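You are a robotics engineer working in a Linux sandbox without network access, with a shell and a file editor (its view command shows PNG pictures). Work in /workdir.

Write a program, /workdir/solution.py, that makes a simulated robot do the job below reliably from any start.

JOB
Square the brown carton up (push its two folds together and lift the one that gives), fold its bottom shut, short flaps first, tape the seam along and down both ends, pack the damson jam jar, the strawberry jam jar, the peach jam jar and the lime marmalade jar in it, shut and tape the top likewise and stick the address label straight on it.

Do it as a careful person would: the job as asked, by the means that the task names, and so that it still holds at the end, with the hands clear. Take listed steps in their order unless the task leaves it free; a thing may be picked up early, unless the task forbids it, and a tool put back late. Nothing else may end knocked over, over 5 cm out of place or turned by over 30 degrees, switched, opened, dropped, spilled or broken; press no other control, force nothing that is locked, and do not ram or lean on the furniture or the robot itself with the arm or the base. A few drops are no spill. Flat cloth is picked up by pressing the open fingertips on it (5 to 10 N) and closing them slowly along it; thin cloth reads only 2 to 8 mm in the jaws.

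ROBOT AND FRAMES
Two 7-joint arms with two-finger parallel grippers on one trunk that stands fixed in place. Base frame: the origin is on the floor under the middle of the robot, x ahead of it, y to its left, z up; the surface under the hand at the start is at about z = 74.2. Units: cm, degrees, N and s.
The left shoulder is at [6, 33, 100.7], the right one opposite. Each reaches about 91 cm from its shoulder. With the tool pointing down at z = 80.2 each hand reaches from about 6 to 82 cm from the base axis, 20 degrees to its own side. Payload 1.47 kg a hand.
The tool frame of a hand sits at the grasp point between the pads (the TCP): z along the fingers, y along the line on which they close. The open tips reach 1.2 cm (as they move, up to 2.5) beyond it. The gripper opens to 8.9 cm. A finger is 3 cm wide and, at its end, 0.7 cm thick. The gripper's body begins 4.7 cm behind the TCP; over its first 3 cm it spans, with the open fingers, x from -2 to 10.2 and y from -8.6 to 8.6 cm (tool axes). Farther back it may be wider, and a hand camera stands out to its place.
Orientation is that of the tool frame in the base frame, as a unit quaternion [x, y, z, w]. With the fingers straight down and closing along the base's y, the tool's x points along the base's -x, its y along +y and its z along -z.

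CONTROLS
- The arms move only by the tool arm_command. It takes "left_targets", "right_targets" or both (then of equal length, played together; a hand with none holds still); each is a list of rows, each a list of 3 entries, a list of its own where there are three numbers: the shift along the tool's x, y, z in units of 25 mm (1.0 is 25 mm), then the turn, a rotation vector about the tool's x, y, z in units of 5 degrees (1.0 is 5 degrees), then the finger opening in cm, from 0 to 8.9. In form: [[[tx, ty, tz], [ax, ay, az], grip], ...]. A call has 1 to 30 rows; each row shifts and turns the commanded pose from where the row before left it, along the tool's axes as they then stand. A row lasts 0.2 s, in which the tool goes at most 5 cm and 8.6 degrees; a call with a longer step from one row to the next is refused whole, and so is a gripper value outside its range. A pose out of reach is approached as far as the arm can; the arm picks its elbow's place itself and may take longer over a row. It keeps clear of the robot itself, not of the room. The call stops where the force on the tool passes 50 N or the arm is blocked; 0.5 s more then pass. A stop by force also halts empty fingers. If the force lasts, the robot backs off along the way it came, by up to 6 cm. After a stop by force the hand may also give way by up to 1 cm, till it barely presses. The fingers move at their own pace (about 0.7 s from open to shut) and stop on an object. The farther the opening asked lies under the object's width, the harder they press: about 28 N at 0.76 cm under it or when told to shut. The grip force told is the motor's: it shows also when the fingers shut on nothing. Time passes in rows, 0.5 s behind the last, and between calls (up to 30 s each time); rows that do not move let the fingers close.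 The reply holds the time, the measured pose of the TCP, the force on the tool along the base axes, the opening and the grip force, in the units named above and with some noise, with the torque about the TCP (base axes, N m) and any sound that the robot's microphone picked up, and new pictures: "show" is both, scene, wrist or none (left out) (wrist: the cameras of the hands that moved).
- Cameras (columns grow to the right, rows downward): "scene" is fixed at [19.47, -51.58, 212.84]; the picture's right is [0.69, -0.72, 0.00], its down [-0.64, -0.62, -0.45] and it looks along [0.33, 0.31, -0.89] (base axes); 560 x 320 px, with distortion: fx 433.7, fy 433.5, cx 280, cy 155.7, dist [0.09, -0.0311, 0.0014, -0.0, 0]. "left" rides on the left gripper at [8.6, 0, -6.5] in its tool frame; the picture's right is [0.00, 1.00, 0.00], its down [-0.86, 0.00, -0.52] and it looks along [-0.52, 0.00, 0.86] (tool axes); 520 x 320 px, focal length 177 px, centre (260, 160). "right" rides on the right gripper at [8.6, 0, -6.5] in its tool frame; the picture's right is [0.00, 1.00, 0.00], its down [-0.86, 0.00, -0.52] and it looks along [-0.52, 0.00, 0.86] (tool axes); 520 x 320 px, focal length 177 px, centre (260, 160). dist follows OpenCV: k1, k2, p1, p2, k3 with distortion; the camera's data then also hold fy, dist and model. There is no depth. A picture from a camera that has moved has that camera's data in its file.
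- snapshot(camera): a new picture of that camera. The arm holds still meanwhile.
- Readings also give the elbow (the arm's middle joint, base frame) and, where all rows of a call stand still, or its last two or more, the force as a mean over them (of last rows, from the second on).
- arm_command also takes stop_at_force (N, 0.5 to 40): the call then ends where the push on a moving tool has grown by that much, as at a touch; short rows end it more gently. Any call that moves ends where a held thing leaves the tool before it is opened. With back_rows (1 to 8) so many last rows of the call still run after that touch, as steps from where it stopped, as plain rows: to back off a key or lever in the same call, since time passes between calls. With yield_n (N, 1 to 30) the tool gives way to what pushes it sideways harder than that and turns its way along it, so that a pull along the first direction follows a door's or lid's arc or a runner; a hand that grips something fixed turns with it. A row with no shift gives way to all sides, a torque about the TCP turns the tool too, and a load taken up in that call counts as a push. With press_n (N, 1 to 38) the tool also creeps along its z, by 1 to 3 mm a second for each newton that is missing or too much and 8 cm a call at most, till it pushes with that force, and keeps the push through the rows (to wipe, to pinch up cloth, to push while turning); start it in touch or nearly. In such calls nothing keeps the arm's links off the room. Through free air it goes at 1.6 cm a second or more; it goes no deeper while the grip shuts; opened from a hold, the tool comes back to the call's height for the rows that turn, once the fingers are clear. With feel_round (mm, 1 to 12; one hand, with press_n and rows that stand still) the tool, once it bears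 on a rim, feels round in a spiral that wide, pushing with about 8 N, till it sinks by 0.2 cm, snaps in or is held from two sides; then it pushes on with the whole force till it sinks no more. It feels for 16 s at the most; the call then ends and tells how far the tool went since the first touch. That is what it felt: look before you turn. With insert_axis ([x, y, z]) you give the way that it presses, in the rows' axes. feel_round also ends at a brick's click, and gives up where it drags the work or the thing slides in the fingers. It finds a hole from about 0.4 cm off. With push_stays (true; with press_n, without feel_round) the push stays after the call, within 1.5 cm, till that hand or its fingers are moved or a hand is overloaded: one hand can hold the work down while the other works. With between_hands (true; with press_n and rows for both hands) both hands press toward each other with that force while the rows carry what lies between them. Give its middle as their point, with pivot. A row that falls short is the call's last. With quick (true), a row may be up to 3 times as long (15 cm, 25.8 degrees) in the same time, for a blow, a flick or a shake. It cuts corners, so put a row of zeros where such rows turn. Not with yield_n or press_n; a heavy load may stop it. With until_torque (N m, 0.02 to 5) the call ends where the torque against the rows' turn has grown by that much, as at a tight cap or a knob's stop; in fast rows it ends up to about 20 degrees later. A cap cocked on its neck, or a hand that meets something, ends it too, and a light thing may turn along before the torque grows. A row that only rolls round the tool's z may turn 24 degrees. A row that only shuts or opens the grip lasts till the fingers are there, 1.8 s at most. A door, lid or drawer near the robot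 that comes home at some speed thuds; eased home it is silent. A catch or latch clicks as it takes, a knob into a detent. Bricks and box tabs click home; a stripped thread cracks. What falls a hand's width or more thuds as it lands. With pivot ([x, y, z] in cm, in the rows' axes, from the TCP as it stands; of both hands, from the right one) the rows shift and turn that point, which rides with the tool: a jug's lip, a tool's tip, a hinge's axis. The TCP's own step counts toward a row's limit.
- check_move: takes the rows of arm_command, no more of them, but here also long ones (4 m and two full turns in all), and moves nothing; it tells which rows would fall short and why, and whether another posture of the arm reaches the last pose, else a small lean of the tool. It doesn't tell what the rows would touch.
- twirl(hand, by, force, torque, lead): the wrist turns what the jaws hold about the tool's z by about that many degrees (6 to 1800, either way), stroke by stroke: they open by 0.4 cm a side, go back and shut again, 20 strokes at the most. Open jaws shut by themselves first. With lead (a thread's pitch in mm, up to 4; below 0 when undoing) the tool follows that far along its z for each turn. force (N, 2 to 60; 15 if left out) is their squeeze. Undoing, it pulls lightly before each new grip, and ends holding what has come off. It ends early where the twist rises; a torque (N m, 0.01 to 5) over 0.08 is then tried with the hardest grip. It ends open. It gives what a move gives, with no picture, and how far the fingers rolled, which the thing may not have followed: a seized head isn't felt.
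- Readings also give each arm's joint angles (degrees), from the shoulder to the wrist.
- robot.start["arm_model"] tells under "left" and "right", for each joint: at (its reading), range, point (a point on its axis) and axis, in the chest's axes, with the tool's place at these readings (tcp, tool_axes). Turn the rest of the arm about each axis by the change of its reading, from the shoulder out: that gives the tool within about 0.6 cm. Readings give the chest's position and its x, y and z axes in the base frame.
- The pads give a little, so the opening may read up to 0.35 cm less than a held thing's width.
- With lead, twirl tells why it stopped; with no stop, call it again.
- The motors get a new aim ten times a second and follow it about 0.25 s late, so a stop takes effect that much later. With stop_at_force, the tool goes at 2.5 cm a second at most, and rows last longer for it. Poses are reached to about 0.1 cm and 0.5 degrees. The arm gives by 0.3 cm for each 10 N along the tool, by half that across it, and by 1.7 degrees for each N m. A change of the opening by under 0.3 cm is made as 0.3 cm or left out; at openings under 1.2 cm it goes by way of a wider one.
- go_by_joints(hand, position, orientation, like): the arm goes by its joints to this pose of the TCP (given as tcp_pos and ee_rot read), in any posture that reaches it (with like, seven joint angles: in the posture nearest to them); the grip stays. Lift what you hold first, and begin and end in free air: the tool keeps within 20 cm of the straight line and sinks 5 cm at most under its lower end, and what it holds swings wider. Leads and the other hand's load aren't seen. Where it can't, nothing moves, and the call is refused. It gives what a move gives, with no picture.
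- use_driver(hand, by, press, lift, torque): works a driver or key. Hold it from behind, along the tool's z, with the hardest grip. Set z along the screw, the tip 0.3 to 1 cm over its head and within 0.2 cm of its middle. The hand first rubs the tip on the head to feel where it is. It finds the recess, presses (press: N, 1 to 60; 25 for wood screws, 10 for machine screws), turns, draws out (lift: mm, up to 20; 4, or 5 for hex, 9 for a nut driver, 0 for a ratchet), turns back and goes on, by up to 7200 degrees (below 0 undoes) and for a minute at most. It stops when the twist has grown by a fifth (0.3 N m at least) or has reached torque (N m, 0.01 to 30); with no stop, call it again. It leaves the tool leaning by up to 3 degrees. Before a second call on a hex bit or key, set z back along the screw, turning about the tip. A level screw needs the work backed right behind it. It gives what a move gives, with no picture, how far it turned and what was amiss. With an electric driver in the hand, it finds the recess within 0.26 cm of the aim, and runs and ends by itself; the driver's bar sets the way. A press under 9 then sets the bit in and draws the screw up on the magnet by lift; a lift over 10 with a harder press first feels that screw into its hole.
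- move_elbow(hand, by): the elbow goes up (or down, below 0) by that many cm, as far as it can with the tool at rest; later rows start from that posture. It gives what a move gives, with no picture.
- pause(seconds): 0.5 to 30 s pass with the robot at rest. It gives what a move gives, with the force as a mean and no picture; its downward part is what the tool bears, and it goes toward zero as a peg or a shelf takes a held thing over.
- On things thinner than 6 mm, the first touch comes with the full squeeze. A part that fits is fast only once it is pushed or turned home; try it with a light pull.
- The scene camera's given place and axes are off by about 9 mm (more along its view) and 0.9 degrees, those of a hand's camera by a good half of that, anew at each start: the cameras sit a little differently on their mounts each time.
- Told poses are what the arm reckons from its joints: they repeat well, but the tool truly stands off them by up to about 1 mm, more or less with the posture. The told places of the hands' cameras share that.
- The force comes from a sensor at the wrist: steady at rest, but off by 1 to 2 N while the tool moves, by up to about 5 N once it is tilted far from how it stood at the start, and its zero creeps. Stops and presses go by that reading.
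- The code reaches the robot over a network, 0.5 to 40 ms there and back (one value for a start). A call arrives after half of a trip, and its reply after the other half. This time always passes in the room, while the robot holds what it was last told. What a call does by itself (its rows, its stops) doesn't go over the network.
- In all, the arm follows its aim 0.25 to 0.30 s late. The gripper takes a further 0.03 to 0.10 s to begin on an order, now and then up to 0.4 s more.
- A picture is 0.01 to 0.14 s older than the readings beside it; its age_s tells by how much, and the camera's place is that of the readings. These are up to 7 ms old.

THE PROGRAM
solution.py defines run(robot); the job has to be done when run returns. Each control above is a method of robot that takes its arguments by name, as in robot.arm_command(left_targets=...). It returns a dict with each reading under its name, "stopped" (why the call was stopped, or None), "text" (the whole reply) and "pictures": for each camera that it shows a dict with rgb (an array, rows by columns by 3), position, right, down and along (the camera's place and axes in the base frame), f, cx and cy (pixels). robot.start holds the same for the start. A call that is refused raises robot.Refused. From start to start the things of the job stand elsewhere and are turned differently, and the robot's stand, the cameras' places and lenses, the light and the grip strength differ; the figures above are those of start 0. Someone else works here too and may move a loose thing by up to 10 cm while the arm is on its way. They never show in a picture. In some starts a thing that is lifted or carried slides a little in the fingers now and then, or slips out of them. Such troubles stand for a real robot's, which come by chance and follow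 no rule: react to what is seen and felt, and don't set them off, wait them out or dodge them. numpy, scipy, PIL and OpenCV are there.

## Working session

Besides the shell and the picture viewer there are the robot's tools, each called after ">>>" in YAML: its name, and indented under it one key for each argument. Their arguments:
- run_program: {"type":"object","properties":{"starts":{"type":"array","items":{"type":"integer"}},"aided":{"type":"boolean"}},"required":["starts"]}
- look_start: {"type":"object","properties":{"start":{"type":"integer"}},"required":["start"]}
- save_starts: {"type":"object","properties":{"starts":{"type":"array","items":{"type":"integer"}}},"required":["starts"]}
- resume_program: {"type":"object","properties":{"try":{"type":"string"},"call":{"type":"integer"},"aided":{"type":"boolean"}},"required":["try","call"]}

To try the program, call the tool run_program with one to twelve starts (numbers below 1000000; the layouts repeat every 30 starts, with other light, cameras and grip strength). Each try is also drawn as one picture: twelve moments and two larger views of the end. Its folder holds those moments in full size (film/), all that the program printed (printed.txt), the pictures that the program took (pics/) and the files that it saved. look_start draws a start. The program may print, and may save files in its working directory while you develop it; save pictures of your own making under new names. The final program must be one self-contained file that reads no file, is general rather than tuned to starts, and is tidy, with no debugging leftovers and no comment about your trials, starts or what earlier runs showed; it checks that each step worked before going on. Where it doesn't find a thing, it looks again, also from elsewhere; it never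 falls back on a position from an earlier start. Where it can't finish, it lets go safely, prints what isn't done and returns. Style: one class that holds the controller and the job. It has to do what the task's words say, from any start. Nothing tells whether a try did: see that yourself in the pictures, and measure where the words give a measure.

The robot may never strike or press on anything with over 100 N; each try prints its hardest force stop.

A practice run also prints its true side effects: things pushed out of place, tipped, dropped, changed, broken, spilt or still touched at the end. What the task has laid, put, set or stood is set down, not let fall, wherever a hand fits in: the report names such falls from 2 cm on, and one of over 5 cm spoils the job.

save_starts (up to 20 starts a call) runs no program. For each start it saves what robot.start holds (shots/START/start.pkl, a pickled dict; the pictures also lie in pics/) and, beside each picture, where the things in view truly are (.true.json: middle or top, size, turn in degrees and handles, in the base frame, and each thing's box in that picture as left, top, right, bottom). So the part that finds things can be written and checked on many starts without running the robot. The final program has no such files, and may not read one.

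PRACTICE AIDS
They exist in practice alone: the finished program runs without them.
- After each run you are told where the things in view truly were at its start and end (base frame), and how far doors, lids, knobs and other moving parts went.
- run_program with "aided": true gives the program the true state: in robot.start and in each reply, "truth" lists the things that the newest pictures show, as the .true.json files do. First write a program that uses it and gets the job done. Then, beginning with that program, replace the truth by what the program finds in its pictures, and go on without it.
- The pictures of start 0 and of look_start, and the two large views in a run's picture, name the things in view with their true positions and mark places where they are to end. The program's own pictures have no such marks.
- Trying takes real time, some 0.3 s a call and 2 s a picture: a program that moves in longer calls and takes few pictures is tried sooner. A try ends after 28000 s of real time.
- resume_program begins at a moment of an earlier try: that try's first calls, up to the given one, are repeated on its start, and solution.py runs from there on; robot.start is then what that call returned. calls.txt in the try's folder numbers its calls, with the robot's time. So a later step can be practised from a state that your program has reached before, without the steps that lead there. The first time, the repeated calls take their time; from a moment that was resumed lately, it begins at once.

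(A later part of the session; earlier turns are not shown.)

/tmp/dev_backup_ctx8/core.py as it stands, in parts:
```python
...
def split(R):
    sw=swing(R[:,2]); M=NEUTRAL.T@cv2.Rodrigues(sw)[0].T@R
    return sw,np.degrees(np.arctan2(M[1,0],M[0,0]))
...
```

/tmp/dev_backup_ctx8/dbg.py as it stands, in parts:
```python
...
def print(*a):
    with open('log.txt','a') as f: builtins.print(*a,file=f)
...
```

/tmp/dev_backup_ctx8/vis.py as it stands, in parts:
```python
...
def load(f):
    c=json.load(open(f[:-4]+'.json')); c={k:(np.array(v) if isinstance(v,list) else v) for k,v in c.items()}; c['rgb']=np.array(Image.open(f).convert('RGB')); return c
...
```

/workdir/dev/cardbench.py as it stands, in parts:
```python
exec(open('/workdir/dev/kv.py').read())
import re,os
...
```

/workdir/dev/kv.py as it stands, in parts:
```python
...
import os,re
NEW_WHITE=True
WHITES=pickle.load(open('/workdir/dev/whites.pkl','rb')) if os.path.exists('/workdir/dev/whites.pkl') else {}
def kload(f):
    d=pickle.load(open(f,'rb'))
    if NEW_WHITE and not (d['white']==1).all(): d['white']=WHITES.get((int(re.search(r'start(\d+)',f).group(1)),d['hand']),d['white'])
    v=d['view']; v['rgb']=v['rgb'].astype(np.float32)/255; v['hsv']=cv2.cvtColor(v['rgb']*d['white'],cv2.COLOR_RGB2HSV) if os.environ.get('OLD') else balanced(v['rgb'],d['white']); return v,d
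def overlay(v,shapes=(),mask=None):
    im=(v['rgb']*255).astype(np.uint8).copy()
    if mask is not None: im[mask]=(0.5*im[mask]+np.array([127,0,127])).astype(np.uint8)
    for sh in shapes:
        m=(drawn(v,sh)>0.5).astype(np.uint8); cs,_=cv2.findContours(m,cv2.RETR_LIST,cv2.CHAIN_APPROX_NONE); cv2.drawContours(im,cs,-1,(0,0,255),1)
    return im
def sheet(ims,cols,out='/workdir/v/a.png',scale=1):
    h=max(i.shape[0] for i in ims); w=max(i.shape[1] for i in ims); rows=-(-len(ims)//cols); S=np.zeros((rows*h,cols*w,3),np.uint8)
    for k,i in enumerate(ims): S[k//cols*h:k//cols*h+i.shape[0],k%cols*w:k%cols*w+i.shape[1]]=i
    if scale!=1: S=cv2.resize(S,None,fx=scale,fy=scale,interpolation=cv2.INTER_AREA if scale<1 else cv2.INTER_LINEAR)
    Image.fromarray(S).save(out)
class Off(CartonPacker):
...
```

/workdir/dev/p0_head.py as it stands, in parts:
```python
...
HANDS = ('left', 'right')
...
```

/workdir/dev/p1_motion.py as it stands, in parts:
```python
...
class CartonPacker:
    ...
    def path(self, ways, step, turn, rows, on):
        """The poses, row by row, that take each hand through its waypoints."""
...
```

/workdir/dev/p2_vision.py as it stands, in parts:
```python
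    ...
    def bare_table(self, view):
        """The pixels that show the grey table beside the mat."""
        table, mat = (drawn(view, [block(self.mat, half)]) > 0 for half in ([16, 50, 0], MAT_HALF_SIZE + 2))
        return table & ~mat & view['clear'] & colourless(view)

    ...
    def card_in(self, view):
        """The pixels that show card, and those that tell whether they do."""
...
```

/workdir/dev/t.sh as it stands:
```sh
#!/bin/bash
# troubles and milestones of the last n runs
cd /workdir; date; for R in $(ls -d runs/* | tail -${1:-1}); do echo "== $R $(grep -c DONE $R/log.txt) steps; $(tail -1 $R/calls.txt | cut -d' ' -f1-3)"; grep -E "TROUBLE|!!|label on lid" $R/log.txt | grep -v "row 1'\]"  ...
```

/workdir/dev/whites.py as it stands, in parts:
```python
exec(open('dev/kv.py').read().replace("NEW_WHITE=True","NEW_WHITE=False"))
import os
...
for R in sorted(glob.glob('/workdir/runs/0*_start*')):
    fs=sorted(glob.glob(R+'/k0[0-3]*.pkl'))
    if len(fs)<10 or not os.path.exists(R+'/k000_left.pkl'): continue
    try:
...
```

>>> run_program:
  starts: [292,293,294,295,296,297,298,299]
  aided: true

```text
start 292: the program ran to its end; ended at 595 s after 259 calls; force stops 0; side effects: none; picture: runs/095_start292/film.png
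truly, at the start (base frame, cm): damson jam jar middle [60.3, 21.1, 77.1], turned 140.0 degrees; brown carton inside top [67.1, -17.1, 81.5], turned -107.0 degrees; strawberry jam jar middle [60.4, 8.1, 77.1], turned -168.0 degrees; peach jam jar middle [70.6, 21.1, 77.1], turned -137.0 degrees; lime marmalade jar middle [68.1, 4.4, 77.1], turned 112.0 degrees; address label middle [81.0, 8.0, 81.5], turned -90.0 degrees; brown carton back bottom flap middle [59.1, -29.3, 75.3], turned to 0.0 degrees (shut 90.0, open 0.0); brown carton right bottom flap middle [58.6, -32.2, 74.6], turned to -0.0 degrees (shut 90.0, open 0.0); brown carton front bottom flap middle [63.1, -15.9, 74.4], turned to 0.0 degrees (shut 90.0, open 0.0); brown carton left bottom flap middle [64.4, -13.1, 75.0], turned to 0.0 degrees (shut 90.0, open 0.0); brown carton back wall middle [66.8, -31.6, 75.3], turned to 178.0 degrees (shut 90.0, open 0.0); brown carton left wall middle [71.8, -15.3, 75.0], turned to 2.0 degrees (shut 90.0, open 0.0); brown carton back top flap middle [74.6, -34.0, 75.3], turned to 0.0 degrees (shut 90.0, open 0.0)
truly, at the end (base frame, cm): brown carton middle [59.1, -25.7, 85.8], turned -42.0 degrees; damson jam jar middle [60.3, 21.1, 77.1], turned 140.0 degrees; brown carton inside top [64.0, -20.4, 89.8], turned -42.0 degrees; strawberry jam jar middle [60.4, 8.1, 77.1], turned -168.0 degrees; peach jam jar middle [70.6, 21.1, 77.1], turned -137.0 degrees; lime marmalade jar middle [68.1, 4.4, 77.1], turned 112.0 degrees; address label middle [81.0, 8.0, 81.5], turned -90.0 degrees; brown carton front bottom flap middle [59.1, -25.7, 94.0], turned to -0.4 degrees (shut 90.0, open 0.0); brown carton left bottom flap middle [57.0, -14.1, 93.6], turned to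 0.0 degrees (shut 90.0, open 0.0); brown carton right bottom flap middle [72.1, -27.8, 93.6], turned to -0.0 degrees (shut 90.0, open 0.0); brown carton back bottom flap middle [69.9, -16.2, 94.0], turned to 0.0 degrees (shut 90.0, open 0.0); brown carton left wall middle [57.0, -14.1, 85.8], turned to 83.1 degrees (shut 90.0, open 0.0); brown carton right wall middle [72.1, -27.8, 85.8], turned to 83.1 degrees (shut 90.0, open 0.0); brown carton front top flap middle [59.2, -25.7, 77.7], turned to 0.1 degrees (shut 90.0, open 0.0); brown carton back wall middle [69.9, -16.2, 85.8], turned to 96.9 degrees (shut 90.0, open 0.0); brown carton left top flap middle [57.0, -14.1, 78.1], turned to 0.0 degrees (shut 90.0, open 0.0)
truly, parts that move: brown carton back bottom flap turns from 90 (shut) to 0 (open) degrees: 0 at the start, 0 to 0 on the way, 0 at the end; brown carton right bottom flap turns from 90 (shut) to 0 (open) degrees: -0 at the start, -0 to -0 on the way, -0 at the end; brown carton front bottom flap turns from 90 (shut) to 0 (open) degrees: 0 at the start, -0.4 to 0.1 on the way, -0.4 at the end; brown carton left bottom flap turns from 90 (shut) to 0 (open) degrees: 0 at the start, 0 to 0 on the way, 0 at the end; brown carton back wall turns from 90 (shut) to 0 (open) degrees: 178 at the start, 45 to 178 on the way, 96.9 at the end; brown carton left wall turns from 90 (shut) to 0 (open) degrees: 2 at the start, 2 to 135 on the way, 83.1 at the end; brown carton back top flap turns from 90 (shut) to 0 (open) degrees: 0 at the start, 0 to 0.4 on the way, -0 at the end; brown carton left top flap turns from 90 (shut) to 0 (open) degrees: 0 at the start, 0 to 0 on the way, 0 at the end
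Stopped because the carton is not to be seen as it should stand. Not done: shutting and taping its bottom, turning it over, opening it wide, packing the damson jam jar, packing the strawberry jam jar, packing the peach jam jar, packing the lime marmalade jar, shutting and taping its top, sticking the label on.

start 293: the program ran to its end; ended at 1189 s after 655 calls; force stops 0; side effects: none; picture: runs/095_start293/film.png
truly, at the start (base frame, cm): brown carton middle [59.8, -12.6, 74.4], turned -109.0 degrees; damson jam jar middle [52.1, 20.0, 77.1], turned 113.0 degrees; brown carton inside top [56.1, -11.3, 81.5], turned -109.0 degrees; strawberry jam jar middle [60.2, 9.1, 77.1], turned -101.0 degrees; peach jam jar middle [50.4, 8.8, 77.1], turned -55.0 degrees; lime marmalade jar middle [63.7, 23.5, 77.1], turned 173.0 degrees; address label middle [71.0, 13.0, 81.5], turned -90.0 degrees; brown carton front bottom flap middle [52.1, -9.9, 74.4], turned to 0.0 degrees (shut 90.0, open 0.0); brown carton left bottom flap middle [53.5, -7.2, 75.0], turned to 0.0 degrees (shut 90.0, open 0.0); brown carton back bottom flap middle [47.5, -23.1, 75.3], turned to 0.0 degrees (shut 90.0, open 0.0); brown carton left wall middle [60.8, -9.7, 75.0], turned to 2.0 degrees (shut 90.0, open 0.0); brown carton back wall middle [55.2, -25.8, 75.3], turned to 178.0 degrees (shut 90.0, open 0.0); brown carton left top flap middle [68.1, -12.3, 75.0], turned to 0.0 degrees (shut 90.0, open 0.0); brown carton front top flap middle [67.5, -15.2, 74.4], turned to 0.0 degrees (shut 90.0, open 0.0); brown carton back top flap middle [62.9, -28.5, 75.3], turned to 0.0 degrees (shut 90.0, open 0.0); label feeder middle [73.6, 13.0, 77.7], turned -90.0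 degrees
truly, at the end (base frame, cm): brown carton middle [65.1, -12.2, 78.9], turned -37.0 degrees; address label middle [60.7, -17.8, 83.7], turned -127.0 degrees; brown carton back top flap middle [58.8, -21.0, 83.5], turned to 89.9 degrees (shut 90.0, open 0.0); brown carton back wall middle [56.7, -23.9, 78.9], turned to 91.3 degrees (shut 90.0, open 0.0); brown carton left top flap middle [55.7, -14.0, 83.1], turned to 89.7 degrees (shut 90.0, open 0.0); brown carton right top flap middle [66.2, -22.1, 83.1], turned to 89.7 degrees (shut 90.0, open 0.0); brown carton front top flap middle [63.0, -15.1, 83.5], turned to 90.0 degrees (shut 90.0, open 0.0); brown carton left wall middle [52.8, -11.9, 78.9], turned to 88.7 degrees (shut 90.0, open 0.0); red tape gun middle [63.6, -51.0, 76.9], turned -4.0 degrees
truly, parts that move: brown carton front bottom flap turns from 90 (shut) to 0 (open) degrees: 0 at the start, 0 to 90.3 on the way, 90 at the end; brown carton left bottom flap turns from 90 (shut) to 0 (open) degrees: 0 at the start, 0 to 102.1 on the way, 89.7 at the end; brown carton back bottom flap turns from 90 (shut) to 0 (open) degrees: 0 at the start, 0 to 90.3 on the way, 90 at the end; brown carton left wall turns from 90 (shut) to 0 (open) degrees: 2 at the start, 2 to 135 on the way, 88.7 at the end; brown carton back wall turns from 90 (shut) to 0 (open) degrees: 178 at the start, 45 to 178 on the way, 91.3 at the end; brown carton left top flap turns from 90 (shut) to 0 (open) degrees: 0 at the start, -2.9 to 90.8 on the way, 89.7 at the end; brown carton front top flap turns from 90 (shut) to 0 (open) degrees: 0 at the start, -62.3 to 90.3 on the way, 90 at the end; brown carton back top flap turns from 90 (shut) to 0 (open) degrees: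 0 at the start, -60.5 to 90.3 on the way, 89.9 at the end

start 294: the program ran to its end; ended at 1168 s after 614 calls; force stops 0; side effects: none; picture: runs/095_start294/film.png
truly, at the start (base frame, cm): brown carton middle [62.3, -6.5, 74.4], turned -84.0 degrees; damson jam jar middle [54.4, 28.8, 77.1], turned -106.0 degrees; brown carton inside top [58.3, -6.9, 81.5], turned -84.0 degrees; strawberry jam jar middle [51.2, 10.3, 77.2], turned -150.0 degrees; peach jam jar middle [64.7, 31.6, 77.1], turned -54.0 degrees; lime marmalade jar middle [64.0, 13.5, 77.1], turned -90.0 degrees; address label middle [76.0, 18.0, 81.5], turned -90.0 degrees; brown carton back bottom flap middle [55.5, -21.2, 75.3], turned to 0.0 degrees (shut 90.0, open 0.0); brown carton front bottom flap middle [54.2, -7.3, 74.4], turned to 0.0 degrees (shut 90.0, open 0.0); brown carton left bottom flap middle [54.3, -4.2, 75.0], turned to 0.0 degrees (shut 90.0, open 0.0); brown carton back wall middle [63.6, -20.4, 75.3], turned to 178.0 degrees (shut 90.0, open 0.0); brown carton left wall middle [62.0, -3.5, 75.0], turned to 2.0 degrees (shut 90.0, open 0.0); brown carton back top flap middle [71.7, -19.6, 75.3], turned to 0.0 degrees (shut 90.0, open 0.0); brown carton left top flap middle [69.7, -2.7, 75.0], turned to 0.0 degrees (shut 90.0, open 0.0); brown carton front top flap middle [70.4, -5.7, 74.4], turned to 0.0 degrees (shut 90.0, open 0.0); label feeder middle [78.6, 18.0, 77.7], turned -90.0 degrees
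truly, at the end (base frame, cm): brown carton middle [64.6, -10.9, 78.9], turned -37.0 degrees; address label middle [60.3, -16.4, 83.7], turned -127.0 degrees; brown carton back top flap middle [58.2, -19.6, 83.5], turned to 90.0 degrees (shut 90.0, open 0.0); brown carton back wall middle [56.0, -22.4, 78.9], turned to 90.9 degrees (shut 90.0, open 0.0); brown carton right top flap middle [65.5, -20.7, 83.1], turned to 89.8 degrees (shut 90.0, open 0.0); brown carton left top flap middle [55.1, -12.6, 83.1], turned to 89.8 degrees (shut 90.0, open 0.0); brown carton front top flap middle [62.4, -13.7, 83.5], turned to 90.1 degrees (shut 90.0, open 0.0); brown carton left wall middle [52.2, -10.5, 78.9], turned to 89.1 degrees (shut 90.0, open 0.0)
truly, parts that move: brown carton back bottom flap turns from 90 (shut) to 0 (open) degrees: 0 at the start, 0 to 90.4 on the way, 90 at the end; brown carton front bottom flap turns from 90 (shut) to 0 (open) degrees: 0 at the start, 0 to 90.3 on the way, 90 at the end; brown carton left bottom flap turns from 90 (shut) to 0 (open) degrees: 0 at the start, 0 to 104 on the way, 89.7 at the end; brown carton back wall turns from 90 (shut) to 0 (open) degrees: 178 at the start, 45.5 to 178 on the way, 90.9 at the end; brown carton left wall turns from 90 (shut) to 0 (open) degrees: 2 at the start, 2 to 134.5 on the way, 89.1 at the end; brown carton back top flap turns from 90 (shut) to 0 (open) degrees: 0 at the start, -60.9 to 90.3 on the way, 90 at the end; brown carton left top flap turns from 90 (shut) to 0 (open) degrees: 0 at the start, -3.4 to 90 on the way, 89.8 at the end; brown carton front top flap turns from 90 (shut) to 0 (open) degrees: 0 at the start, -62.9 to 90.3 on the way, 90.1 at the end

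start 295: the program ran to its end; ended at 1244 s after 687 calls; force stops 0; side effects: none; picture: runs/095_start295/film.png
truly, at the start (base frame, cm): damson jam jar middle [54.3, 12.7, 77.1], turned -138.0 degrees; brown carton inside top [60.0, -6.3, 81.5], turned -106.0 degrees; strawberry jam jar middle [66.8, 30.8, 77.1], turned -143.0 degrees; peach jam jar middle [55.2, 21.5, 77.1], turned -79.0 degrees; lime marmalade jar middle [63.9, 15.2, 77.1], turned -143.0 degrees; address label middle [75.0, 19.0, 81.5], turned -90.0 degrees; brown carton back bottom flap middle [52.2, -18.7, 75.3], turned to 0.0 degrees (shut 90.0, open 0.0); brown carton front bottom flap middle [56.0, -5.2, 74.4], turned to 0.0 degrees (shut 90.0, open 0.0); brown carton left bottom flap middle [57.2, -2.4, 75.0], turned to 0.0 degrees (shut 90.0, open 0.0); brown carton back wall middle [60.1, -20.9, 75.3], turned to 178.0 degrees (shut 90.0, open 0.0); brown carton left wall middle [64.6, -4.5, 75.0], turned to 2.0 degrees (shut 90.0, open 0.0)
truly, at the end (base frame, cm): brown carton middle [64.8, -11.0, 78.9], turned -37.0 degrees; address label middle [60.3, -16.8, 83.7], turned -127.0 degrees; brown carton back top flap middle [58.4, -19.7, 83.5], turned to 90.0 degrees (shut 90.0, open 0.0); brown carton back wall middle [56.2, -22.5, 78.9], turned to 90.5 degrees (shut 90.0, open 0.0); brown carton right top flap middle [65.8, -20.8, 83.1], turned to 89.7 degrees (shut 90.0, open 0.0); brown carton left top flap middle [55.2, -12.7, 83.1], turned to 89.7 degrees (shut 90.0, open 0.0); brown carton front top flap middle [62.6, -13.8, 83.5], turned to 90.0 degrees (shut 90.0, open 0.0); brown carton right wall middle [68.6, -22.9, 78.9], turned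 to 89.5 degrees (shut 90.0, open 0.0); brown carton left wall middle [52.4, -10.6, 78.9], turned to 89.5 degrees (shut 90.0, open 0.0)
truly, parts that move: brown carton back bottom flap turns from 90 (shut) to 0 (open) degrees: 0 at the start, 0 to 90.3 on the way, 90 at the end; brown carton front bottom flap turns from 90 (shut) to 0 (open) degrees: 0 at the start, -0.5 to 90.3 on the way, 90 at the end; brown carton left bottom flap turns from 90 (shut) to 0 (open) degrees: 0 at the start, 0 to 102.3 on the way, 89.7 at the end; brown carton back wall turns from 90 (shut) to 0 (open) degrees: 178 at the start, 45.4 to 178 on the way, 90.5 at the end; brown carton left wall turns from 90 (shut) to 0 (open) degrees: 2 at the start, 2 to 134.6 on the way, 89.5 at the end; brown carton back top flap turns from 90 (shut) to 0 (open) degrees: 0 at the start, -61.2 to 90.3 on the way, 90 at the end; brown carton front top flap turns from 90 (shut) to 0 (open) degrees: 0 at the start, -62.4 to 90.3 on the way, 90 at the end; brown carton left top flap turns from 90 (shut) to 0 (open) degrees: 0 at the start, -0.9 to 90 on the way, 89.7 at the end

start 296: the program ran to its end; ended at 1116 s after 582 calls; force stops 0; side effects: none; picture: runs/095_start296/film.png
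truly, at the start (base frame, cm): damson jam jar middle [53.5, 23.1, 77.1], turned -109.0 degrees; brown carton inside top [61.0, -11.0, 81.5], turned -90.0 degrees; strawberry jam jar middle [66.5, 17.0, 77.1], turned 94.0 degrees; peach jam jar middle [69.4, 24.0, 77.1], turned -108.0 degrees; lime marmalade jar middle [55.0, 6.7, 77.1], turned -114.0 degrees; address label middle [76.0, 13.0, 81.5], turned -90.0 degrees; brown carton back bottom flap middle [56.9, -25.0, 75.3], turned to 0.0 degrees (shut 90.0, open 0.0); brown carton front bottom flap middle [56.9, -11.0, 74.4], turned to 0.0 degrees (shut 90.0, open 0.0); brown carton left bottom flap middle [57.3, -8.0, 75.0], turned to 0.0 degrees (shut 90.0, open 0.0); brown carton back wall middle [65.0, -25.0, 75.3], turned to 178.0 degrees (shut 90.0, open 0.0); brown carton left wall middle [65.0, -8.0, 75.0], turned to 2.0 degrees (shut 90.0, open 0.0); brown carton back top flap middle [73.1, -25.0, 75.3], turned to 0.0 degrees (shut 90.0, open 0.0)
truly, at the end (base frame, cm): brown carton middle [64.7, -11.8, 78.9], turned -38.0 degrees; address label middle [60.2, -17.0, 83.7], turned -127.0 degrees; brown carton back top flap middle [58.2, -20.5, 83.5], turned to 90.0 degrees (shut 90.0, open 0.0); brown carton back wall middle [56.0, -23.3, 78.9], turned to 90.9 degrees (shut 90.0, open 0.0); brown carton right top flap middle [65.5, -21.6, 83.1], turned to 89.7 degrees (shut 90.0, open 0.0); brown carton left top flap middle [55.1, -13.4, 83.1], turned to 89.7 degrees (shut 90.0, open 0.0); brown carton front top flap middle [62.5, -14.6, 83.5], turned to 90.0 degrees (shut 90.0, open 0.0); brown carton left wall middle [52.3, -11.3, 78.9], turned to 89.1 degrees (shut 90.0, open 0.0)
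truly, parts that move: brown carton back bottom flap turns from 90 (shut) to 0 (open) degrees: 0 at the start, 0 to 90.3 on the way, 90 at the end; brown carton front bottom flap turns from 90 (shut) to 0 (open) degrees: 0 at the start, 0 to 90.3 on the way, 90 at the end; brown carton left bottom flap turns from 90 (shut) to 0 (open) degrees: 0 at the start, 0 to 104.8 on the way, 89.7 at the end; brown carton back wall turns from 90 (shut) to 0 (open) degrees: 178 at the start, 45 to 178 on the way, 90.9 at the end; brown carton left wall turns from 90 (shut) to 0 (open) degrees: 2 at the start, 2 to 135 on the way, 89.1 at the end; brown carton back top flap turns from 90 (shut) to 0 (open) degrees: 0 at the start, -62.3 to 90.3 on the way, 90 at the end; brown carton left top flap turns from 90 (shut) to 0 (open) degrees: 0 at the start, -2.5 to 90 on the way, 89.7 at the end; brown carton front top flap turns from 90 (shut) to 0 (open) degrees: 0 at the start, -63 to 90.4 on the way, 90 at the end

start 297: the program ran to its end; ended at 1133 s after 599 calls; force stops 0; side effects: none; picture: runs/095_start297/film.png
truly, at the start (base frame, cm): damson jam jar middle [66.8, 30.5, 77.1], turned 35.0 degrees; brown carton inside top [60.3, -8.9, 81.5], turned -88.0 degrees; strawberry jam jar middle [54.2, 24.4, 77.1], turned 105.0 degrees; peach jam jar middle [66.3, 16.6, 77.1], turned 141.0 degrees; lime marmalade jar middle [58.2, 16.0, 77.1], turned 169.0 degrees; address label middle [76.0, 18.0, 81.5], turned -90.0 degrees; brown carton front bottom flap middle [56.2, -9.0, 74.4], turned to 0.0 degrees (shut 90.0, open 0.0); brown carton left bottom flap middle [56.5, -6.0, 75.0], turned to 0.0 degrees (shut 90.0, open 0.0); brown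 carton back bottom flap middle [56.6, -23.0, 75.3], turned to 0.0 degrees (shut 90.0, open 0.0); brown carton left wall middle [64.2, -5.7, 75.0], turned to 2.0 degrees (shut 90.0, open 0.0); brown carton back wall middle [64.7, -22.7, 75.3], turned to 178.0 degrees (shut 90.0, open 0.0)
truly, at the end (base frame, cm): brown carton middle [65.1, -11.2, 78.9], turned -36.0 degrees; address label middle [60.7, -17.1, 83.7], turned -126.0 degrees; brown carton back top flap middle [59.0, -20.1, 83.5], turned to 90.0 degrees (shut 90.0, open 0.0); brown carton back wall middle [56.9, -23.0, 78.9], turned to 91.3 degrees (shut 90.0, open 0.0); brown carton left top flap middle [55.7, -13.1, 83.1], turned to 89.7 degrees (shut 90.0, open 0.0); brown carton front top flap middle [63.0, -14.1, 83.5], turned to 90.0 degrees (shut 90.0, open 0.0); brown carton left wall middle [52.8, -11.1, 78.9], turned to 88.7 degrees (shut 90.0, open 0.0)
truly, parts that move: brown carton front bottom flap turns from 90 (shut) to 0 (open) degrees: 0 at the start, -0.2 to 90.3 on the way, 90 at the end; brown carton left bottom flap turns from 90 (shut) to 0 (open) degrees: 0 at the start, 0 to 101.2 on the way, 89.7 at the end; brown carton back bottom flap turns from 90 (shut) to 0 (open) degrees: 0 at the start, -0.7 to 90.3 on the way, 90 at the end; brown carton left wall turns from 90 (shut) to 0 (open) degrees: 2 at the start, 2 to 135 on the way, 88.7 at the end; brown carton back wall turns from 90 (shut) to 0 (open) degrees: 178 at the start, 45 to 178 on the way, 91.3 at the end; brown carton back top flap turns from 90 (shut) to 0 (open) degrees: 0 at the start, -60.5 to 90.3 on the way, 90 at the end; brown carton left top flap turns from 90 (shut) to 0 (open) degrees: 0 at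 the start, -3.6 to 90 on the way, 89.7 at the end; brown carton front top flap turns from 90 (shut) to 0 (open) degrees: 0 at the start, -62.7 to 90.3 on the way, 90 at the end

start 298: the program ran to its end; ended at 1141 s after 610 calls; force stops 0; side effects: none; picture: runs/095_start298/film.png
truly, at the start (base frame, cm): brown carton middle [66.8, -31.1, 74.4], turned -98.0 degrees; damson jam jar middle [59.6, -5.8, 77.1], turned 28.0 degrees; brown carton inside top [62.8, -30.6, 81.5], turned -98.0 degrees; strawberry jam jar middle [58.4, 11.2, 77.1], turned -7.0 degrees; peach jam jar middle [68.8, 10.1, 77.1], turned -137.0 degrees; lime marmalade jar middle [67.8, -8.7, 77.1], turned -176.0 degrees; address label middle [79.4, -0.8, 81.5], turned -87.0 degrees; brown carton left bottom flap middle [59.5, -27.1, 75.0], turned to 0.0 degrees (shut 90.0, open 0.0); brown carton front bottom flap middle [58.7, -30.0, 74.4], turned to 0.0 degrees (shut 90.0, open 0.0); brown carton back bottom flap middle [56.8, -43.9, 75.3], turned to 0.0 degrees (shut 90.0, open 0.0); brown carton left wall middle [67.2, -28.1, 75.0], turned to 2.0 degrees (shut 90.0, open 0.0)
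truly, at the end (base frame, cm): brown carton middle [68.8, -20.7, 78.9], turned -46.0 degrees; address label middle [63.4, -25.5, 83.7], turned -136.0 degrees; brown carton back top flap middle [61.2, -28.4, 83.5], turned to 90.0 degrees (shut 90.0, open 0.0); brown carton left top flap middle [59.2, -21.0, 83.1], turned to 89.7 degrees (shut 90.0, open 0.0); brown carton back wall middle [58.6, -30.8, 78.9], turned to 91.0 degrees (shut 90.0, open 0.0); brown carton right top flap middle [68.3, -30.6, 83.1], turned to 89.7 degrees (shut 90.0, open 0.0); brown carton front top flap middle [66.3, -23.2, 83.5], turned to 90.0 degrees (shut 90.0, open 0.0); brown carton left wall middle [56.7, -18.5, 78.9], turned to 89.0 degrees (shut 90.0, open 0.0); brown carton right wall middle [70.8, -33.1, 78.9], turned to 89.0 degrees (shut 90.0, open 0.0)
truly, parts that move: brown carton left bottom flap turns from 90 (shut) to 0 (open) degrees: 0 at the start, 0 to 101.1 on the way, 89.7 at the end; brown carton front bottom flap turns from 90 (shut) to 0 (open) degrees: 0 at the start, -0.4 to 90.3 on the way, 90 at the end; brown carton back bottom flap turns from 90 (shut) to 0 (open) degrees: 0 at the start, 0 to 90.4 on the way, 90 at the end; brown carton left wall turns from 90 (shut) to 0 (open) degrees: 2 at the start, 2 to 135 on the way, 89 at the end; brown carton back wall turns from 90 (shut) to 0 (open) degrees: 178 at the start, 45 to 178 on the way, 91 at the end; brown carton left top flap turns from 90 (shut) to 0 (open) degrees: 0 at the start, -2.7 to 90 on the way, 89.7 at the end; brown carton front top flap turns from 90 (shut) to 0 (open) degrees: 0 at the start, -62.9 to 90.4 on the way, 90 at the end; brown carton back top flap turns from 90 (shut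) to 0 (open) degrees: 0 at the start, -61.5 to 90.3 on the way, 90 at the end

start 299: the program ran to its end; ended at 1110 s after 616 calls; force stops 0; side effects: none; picture: runs/095_start299/film.png
truly, at the start (base frame, cm): brown carton middle [55.5, -25.9, 74.4], turned -71.0 degrees; damson jam jar middle [49.4, 6.7, 77.1], turned 110.0 degrees; brown carton inside top [51.8, -27.2, 81.5], turned -71.0 degrees; strawberry jam jar middle [42.0, 2.2, 77.1], turned 86.0 degrees; peach jam jar middle [63.7, 17.0, 77.1], turned -143.0 degrees; lime marmalade jar middle [50.9, -1.8, 77.1], turned -91.0 degrees; address label middle [64.7, 4.3, 81.5], turned -82.0 degrees; brown carton left bottom flap middle [47.2, -25.5, 75.0], turned to 0.0 degrees (shut 90.0, open 0.0); brown carton front bottom flap middle [47.8, -28.5, 74.4], turned to 0.0 degrees (shut 90.0, open 0.0); brown carton left wall middle [54.5, -23.0, 75.0], turned to 2.0 degrees (shut 90.0, open 0.0); brown carton left top flap middle [61.9, -20.5, 75.0], turned to 0.0 degrees (shut 90.0, open 0.0); brown carton front top flap middle [63.2, -23.3, 74.4], turned to 0.0 degrees (shut 90.0, open 0.0); brown carton back bottom flap middle [52.3, -41.8, 75.3], turned to 0.0 degrees (shut 90.0, open 0.0); brown carton back wall middle [60.0, -39.1, 75.3], turned to 178.0 degrees (shut 90.0, open 0.0); brown carton back top flap middle [67.7, -36.5, 75.3], turned to 0.0 degrees (shut 90.0, open 0.0); label feeder middle [67.3, 4.7, 77.7], turned -82.0 degrees
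truly, at the end (base frame, cm): brown carton middle [64.3, -15.0, 78.9], turned -40.0 degrees; address label middle [59.5, -20.6, 83.7], turned -130.0 degrees; brown carton back top flap middle [57.5, -23.4, 83.5], turned to 90.0 degrees (shut 90.0, open 0.0); brown carton back wall middle [55.2, -26.1, 78.9], turned to 90.7 degrees (shut 90.0, open 0.0); brown carton left top flap middle [54.7, -16.3, 83.1], turned to 89.7 degrees (shut 90.0, open 0.0); brown carton right top flap middle [64.8, -24.9, 83.1], turned to 89.7 degrees (shut 90.0, open 0.0); brown carton front top flap middle [62.0, -17.7, 83.5], turned to 90.0 degrees (shut 90.0, open 0.0); brown carton left wall middle [52.0, -14.0, 78.9], turned to 89.3 degrees (shut 90.0, open 0.0)
truly, parts that move: brown carton left bottom flap turns from 90 (shut) to 0 (open) degrees: 0 at the start, 0 to 102 on the way, 89.7 at the end; brown carton front bottom flap turns from 90 (shut) to 0 (open) degrees: 0 at the start, -0.5 to 90.3 on the way, 90 at the end; brown carton left wall turns from 90 (shut) to 0 (open) degrees: 2 at the start, 2 to 135 on the way, 89.3 at the end; brown carton left top flap turns from 90 (shut) to 0 (open) degrees: 0 at the start, -2.8 to 90 on the way, 89.7 at the end; brown carton front top flap turns from 90 (shut) to 0 (open) degrees: 0 at the start, -63.3 to 90.3 on the way, 90 at the end; brown carton back bottom flap turns from 90 (shut) to 0 (open) degrees: 0 at the start, -2 to 90.3 on the way, 90 at the end; brown carton back wall turns from 90 (shut) to 0 (open) degrees: 178 at the start, 45 to 178 on the way, 90.7 at the end; brown carton back top flap turns from 90 (shut) to 0 (open) degrees: 0 at the start, -60.4 to 90.3 on the way, 90 at the end
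```

```bash
cd /workdir; dev/t.sh 8 140 4 | grep -v '!!\|alike'; cat dev/cardbench.py; cat > dev/levels.py <<'E'
exec(open('/workdir/dev/kv.py').read().replace("NEW_WHITE=True","NEW_WHITE=False"))
from multiprocessing import Pool
def one(R):
    fs=sorted(glob.glob(R+'/k0[0-3]*.pkl')); out={}
    if len(fs)<10 or not os.path.exists(R+'/k000_left.pkl'): return out
    V=[kload(f) for f in fs]; post=[d for v,d in V if d['mat'] is not None]
    if not post: return out
    o=Off(); o.mat=post[-1]['mat']
    for hand in HANDS:
        pre=[v for v,d in V if v['hand']==hand][:4 if hand=='left' else 5]
        t=np.vstack([v['rgb'][o.bare_table(v)] for v in pre]); out[int(R.split('start')[1]),hand]=np.array([np.median(t.max(1)),np.percentile(pre[0]['rgb'].max(-1),90),np.percentile(np.vstack([v['rgb'].max(-1) for v in pre]),90)])
    return out
W={}
for o in Pool().map(one,sorted(glob.glob('/workdir/runs/0[6-9]*_start*')+glob.glob('/workdir/runs/1*_start*'))): W.update(o)
pickle.dump(W,open('/workdir/dev/levels.pkl','wb')); A=np.array(list(W.values())); print(len(W)); print(np.percentile(A,[0,1,5,25,50,75,95,100],axis=0).T)
print([(k,W[k]) for k in sorted(W,key=lambda k:W[k][0])[:10]])
E
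python3 dev/levels.py
```

```text
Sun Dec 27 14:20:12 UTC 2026
== runs/095_start292 4 steps; 259 594.9 s
83 TROUBLE the carton is not to be seen as it should stand
Stopped because the carton is not to be seen as it should stand. Not done: shutting and taping its b
== runs/095_start293 13 steps; 655 1189.3 s
356 TROUBLE the fingers missed the peach jam jar
467 TROUBLE the tape gun hangs askew in the fingers
563 TROUBLE the tape gun slipped out of the fingers
== runs/095_start294 13 steps; 614 1167.5 s
609 label on lid [-0.11  0.2 ] -0.51
== runs/095_start295 13 steps; 684 1244.0 s
466 TROUBLE the tape gun slipped out of the fingers
507 TROUBLE the tape gun hangs askew in the fingers
== runs/095_start296 13 steps; 581 1115.7 s
577 label on lid [-0.41  0.3 ] 1.17
== runs/095_start297 13 steps; 599 1133.1 s
594 label on lid [-0.21 -0.13] -0.16
== runs/095_start298 13 steps; 610 1140.8 s
605 label on lid [-0.39 -0.  ] 0.34
== runs/095_start299 13 steps; 616 1110.1 s
325 TROUBLE the damson jam jar slipped out of the fingers
611 label on lid [-0.16 -0.15] -0.29
exec(open('/workdir/dev/kv.py').read())
import re,os
def cases(pat='0[5-9]*'):
    """views used for the carton, with the geometry that was accepted for them"""
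    out=[]
    for R in sorted(glob.glob('/workdir/runs/'+pat)):
        if not os.path.exists(R+'/log.txt'): continue
        fits={}
        for l in open(R+'/log.txt'):
            m=re.match(r'(\d+) carton fit ([a-z ]+) \[(.*)\] ([\d.]+)',l)
            if m:
                v=np.array(m[3].split(),float); n=int(m[1])
                if len(v)==7 and float(m[4])>fits.get(n,(0,))[0]: fits[n]=(float(m[4]),m[2],v)
        for n,(a,stance,v) in sorted(fits.items()):
            f=R+'/k%03d_right.pkl'%n
            if os.path.exists(f): out.append((f,a,stance,v))
    return out
def shape_of(d,stance,v):
    leans=np.array(d['box'][3],float).copy(); leans[int(stance=='upright')]=v[4:]
    return placed(carton_shape(stance,v[3],leans),np.r_[v[:2],MAT_TOP+MIDDLE_HEIGHT[stance]],turned(Z,v[2]))
if __name__=='__main__':
    C=cases(); print(len(C),len({c[0].split('start')[1].split('/')[0] for c in C}))
    P=[];N=[]; rng=np.random.default_rng(0)
    for k,(f,a,stance,v) in enumerate(C):
        view,d=kload(f)
        if a<0.93:
            if '068_start46' in f and stance=='upright' and d['box'][3][1,1]<-20 and int(f[-13:-10])>325: v=np.r_[60.8,-20.9,-43.3,0,0,-33,-28]
            else: continue
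        m=drawn(view,shape_of(d,stance,v))>0.5
        pos=~grown(~m,4)&view['clear']; neg=grown(m,25)&~grown(m,4)&view['clear']
        if d['gun']: neg&=drawn(view,placed([drum(GUN_ROLL,6,3)],d['gun'][0],turned(Z,d['gun'][1])))==0
        if stance=='upright': pos&=drawn(view,[block(np.r_[v[:2],81],[8,5.5,0],turned(Z,v[2]))])==0
        for L,mask in ((P,pos&grown(~m,15)),(N,neg)):
            x=view['hsv'][mask]
            if len(x)>300: L.append(np.c_[x[rng.choice(len(x),300)],np.full(300,int(f.split('start')[1].split('/')[0]))])
    P,N=np.vstack(P),np.vstack(N); np.savez('/tmp/card.npz',P=P,N=N); print(len(P),len(N))
224
[[0.23 0.28 0.35 0.43 0.51 0.62 0.74 0.91]
 [0.45 0.65 0.73 0.83 0.88 0.94 0.99 1.  ]
 [0.48 0.65 0.73 0.83 0.87 0.91 0.97 1.  ]]
[((1038, 'left'), array([0.23, 0.91, 0.81], dtype=float32)), ((211, 'left'), array([0.24, 0.66, 0.62], dtype=float32)), ((178, 'left'), array([0.28, 0.89, 0.81], dtype=float32)), ((46, 'left'), array([0.29, 0.84, 0.75], dtype=float32)), ((267, 'left'), array([0.3 , 0.76, 0.76], dtype=float32)), ((195, 'left'), array([0.31, 0.91, 0.87], dtype=float32)), ((41, 'left'), array([0.32, 0.79, 0.75], dtype=float32)), ((209, 'left'), array([0.33, 0.84, 0.84], dtype=float32)), ((123, 'left'), array([0.33, 0.78, 0.74], dtype=float32)), ((262, 'left'), array([0.33, 0.89, 0.84], dtype=float32))]
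```

```bash
cd /workdir; python3 - <<'E'
exec(open('/workdir/dev/kv.py').read())
W=pickle.load(open('dev/levels.pkl','rb')); print(W.get((292,'right')),W.get((292,'left')))
print([(k[0],W[k]) for k in sorted(W,key=lambda k:W[k][0]) if k[1]=='right'][:8])
print([(k,W[k][2]) for k in sorted(W,key=lambda k:W[k][2])][:8])
fs=sorted(glob.glob('runs/095_start292/k*_right.pkl'))
ims=[]
for f in fs[:16]:
    v,d=kload(f); o=Off(d) if d['mat'] is not None else None
    print(f[-14:],np.percentile(v['rgb'].max(-1),[50,90]), o and np.median(v['rgb'][o.bare_table(v)].max(1)) ,d['white'])
for f in (fs[11],fs[13]):
    v,d=kload(f); o=Off(d); c,n=o.card_in(v); ims+=[overlay(v),overlay(v,mask=c)]
sheet(ims,2,scale=1.2)
E
grep 'carton fit' runs/095_start292/log.txt | head -12
```

```text
[0.33 0.45 0.48] [0.45 0.92 0.89]
[(292, array([0.33, 0.45, 0.48], dtype=float32)), (277, array([0.44, 0.65, 0.71], dtype=float32)), (205, array([0.45, 0.61, 0.67], dtype=float32)), (158, array([0.47, 0.67, 0.65], dtype=float32)), (252, array([0.48, 0.71, 0.69], dtype=float32)), (298, array([0.49, 0.76, 0.73], dtype=float32)), (224, array([0.5 , 0.82, 0.83], dtype=float32)), (263, array([0.52, 0.73, 0.8 ], dtype=float32))]
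[((292, 'right'), np.float32(0.47843137)), ((211, 'left'), np.float32(0.6156863)), ((158, 'right'), np.float32(0.64705884)), ((205, 'right'), np.float32(0.67058825)), ((252, 'right'), np.float32(0.6901961)), ((57, 'right'), np.float32(0.7058824)), ((173, 'left'), np.float32(0.7058824)), ((277, 'right'), np.float32(0.7058824))]
k000_right.pkl [0.33 0.45] None [0.98 1.03 0.99]
k005_right.pkl [0.25 0.45] None [0.98 1.03 0.99]
k009_right.pkl [0.31 0.5 ] 0.34901962 [0.98 1.03 0.99]
k015_right.pkl [0.35 0.51] 0.34901962 [0.98 1.03 0.99]
k021_right.pkl [0.25 0.47] 0.31764707 [0.98 1.03 0.99]
k027_right.pkl [0.21 0.46] 0.23529412 [0.98 1.01 1.01]
k033_right.pkl [0.22 0.46] 0.2509804 [0.98 1.01 1.01]
k039_right.pkl [0.21 0.43] 0.23921569 [0.98 1.01 1.01]
k057_right.pkl [0.29 0.45] 0.21960784 [0.98 1.01 1.01]
k077_right.pkl [0.21 0.38] 0.24705882 [0.98 1.01 1.01]
k079_right.pkl [0.21 0.38] 0.24313726 [0.98 1.01 1.01]
k081_right.pkl [0.25 0.42] 0.24705882 [0.98 1.01 1.01]
k083_right.pkl [0.25 0.44] 0.3372549 [0.98 1.01 1.01]
k089_right.pkl [0.22 0.39] 0.25490198 [0.98 1.01 1.01]
k091_right.pkl [0.24 0.41] 0.27058825 [0.98 1.01 1.01]
k093_right.pkl [0.24 0.41] 0.23921569 [0.98 1.01 1.01]
27 carton fit flat [  68.79  -25.19 -106.49    0.      0.      0.      0.  ] 0.97
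33 carton fit flat [ 65.06 -26.36 -95.65   0.     0.     0.     0.  ] 0.96
39 carton fit flat [ 64.29 -26.69 -92.7    0.     0.     0.     0.  ] 0.96
57 carton fit lying [ 64.51 -25.18 -92.7    0.12   0.11   0.    -0.06] 0.96
57 carton fit flat [ 66.02 -25.17 -93.03   0.     0.     0.     0.  ] 0.83
57 carton fit flat [  70.71  -24.88 -182.07    0.      0.      0.      0.  ] 0.72
57 carton fit flat [ 66.75 -25.2  -92.45   0.     0.     0.     0.  ] 0.81
77 carton fit lying [ 62.61 -19.23 -91.75  -0.04  -0.02   0.     0.17] 0.43
77 carton fit lying [ 62.64 -19.23 -91.99  -0.15  -0.02   0.     0.16] 0.43
77 carton fit lying [ 62.62 -19.23 -91.89  -0.05  -0.02   0.     0.16] 0.43
77 carton fit on flaps [ 62.83 -22.87 -89.63  -0.13   0.22   0.24   0.13] 0.68
77 carton fit on flaps [ 62.82 -22.87 -89.23  -0.41   0.21   0.21   0.17] 0.68
```

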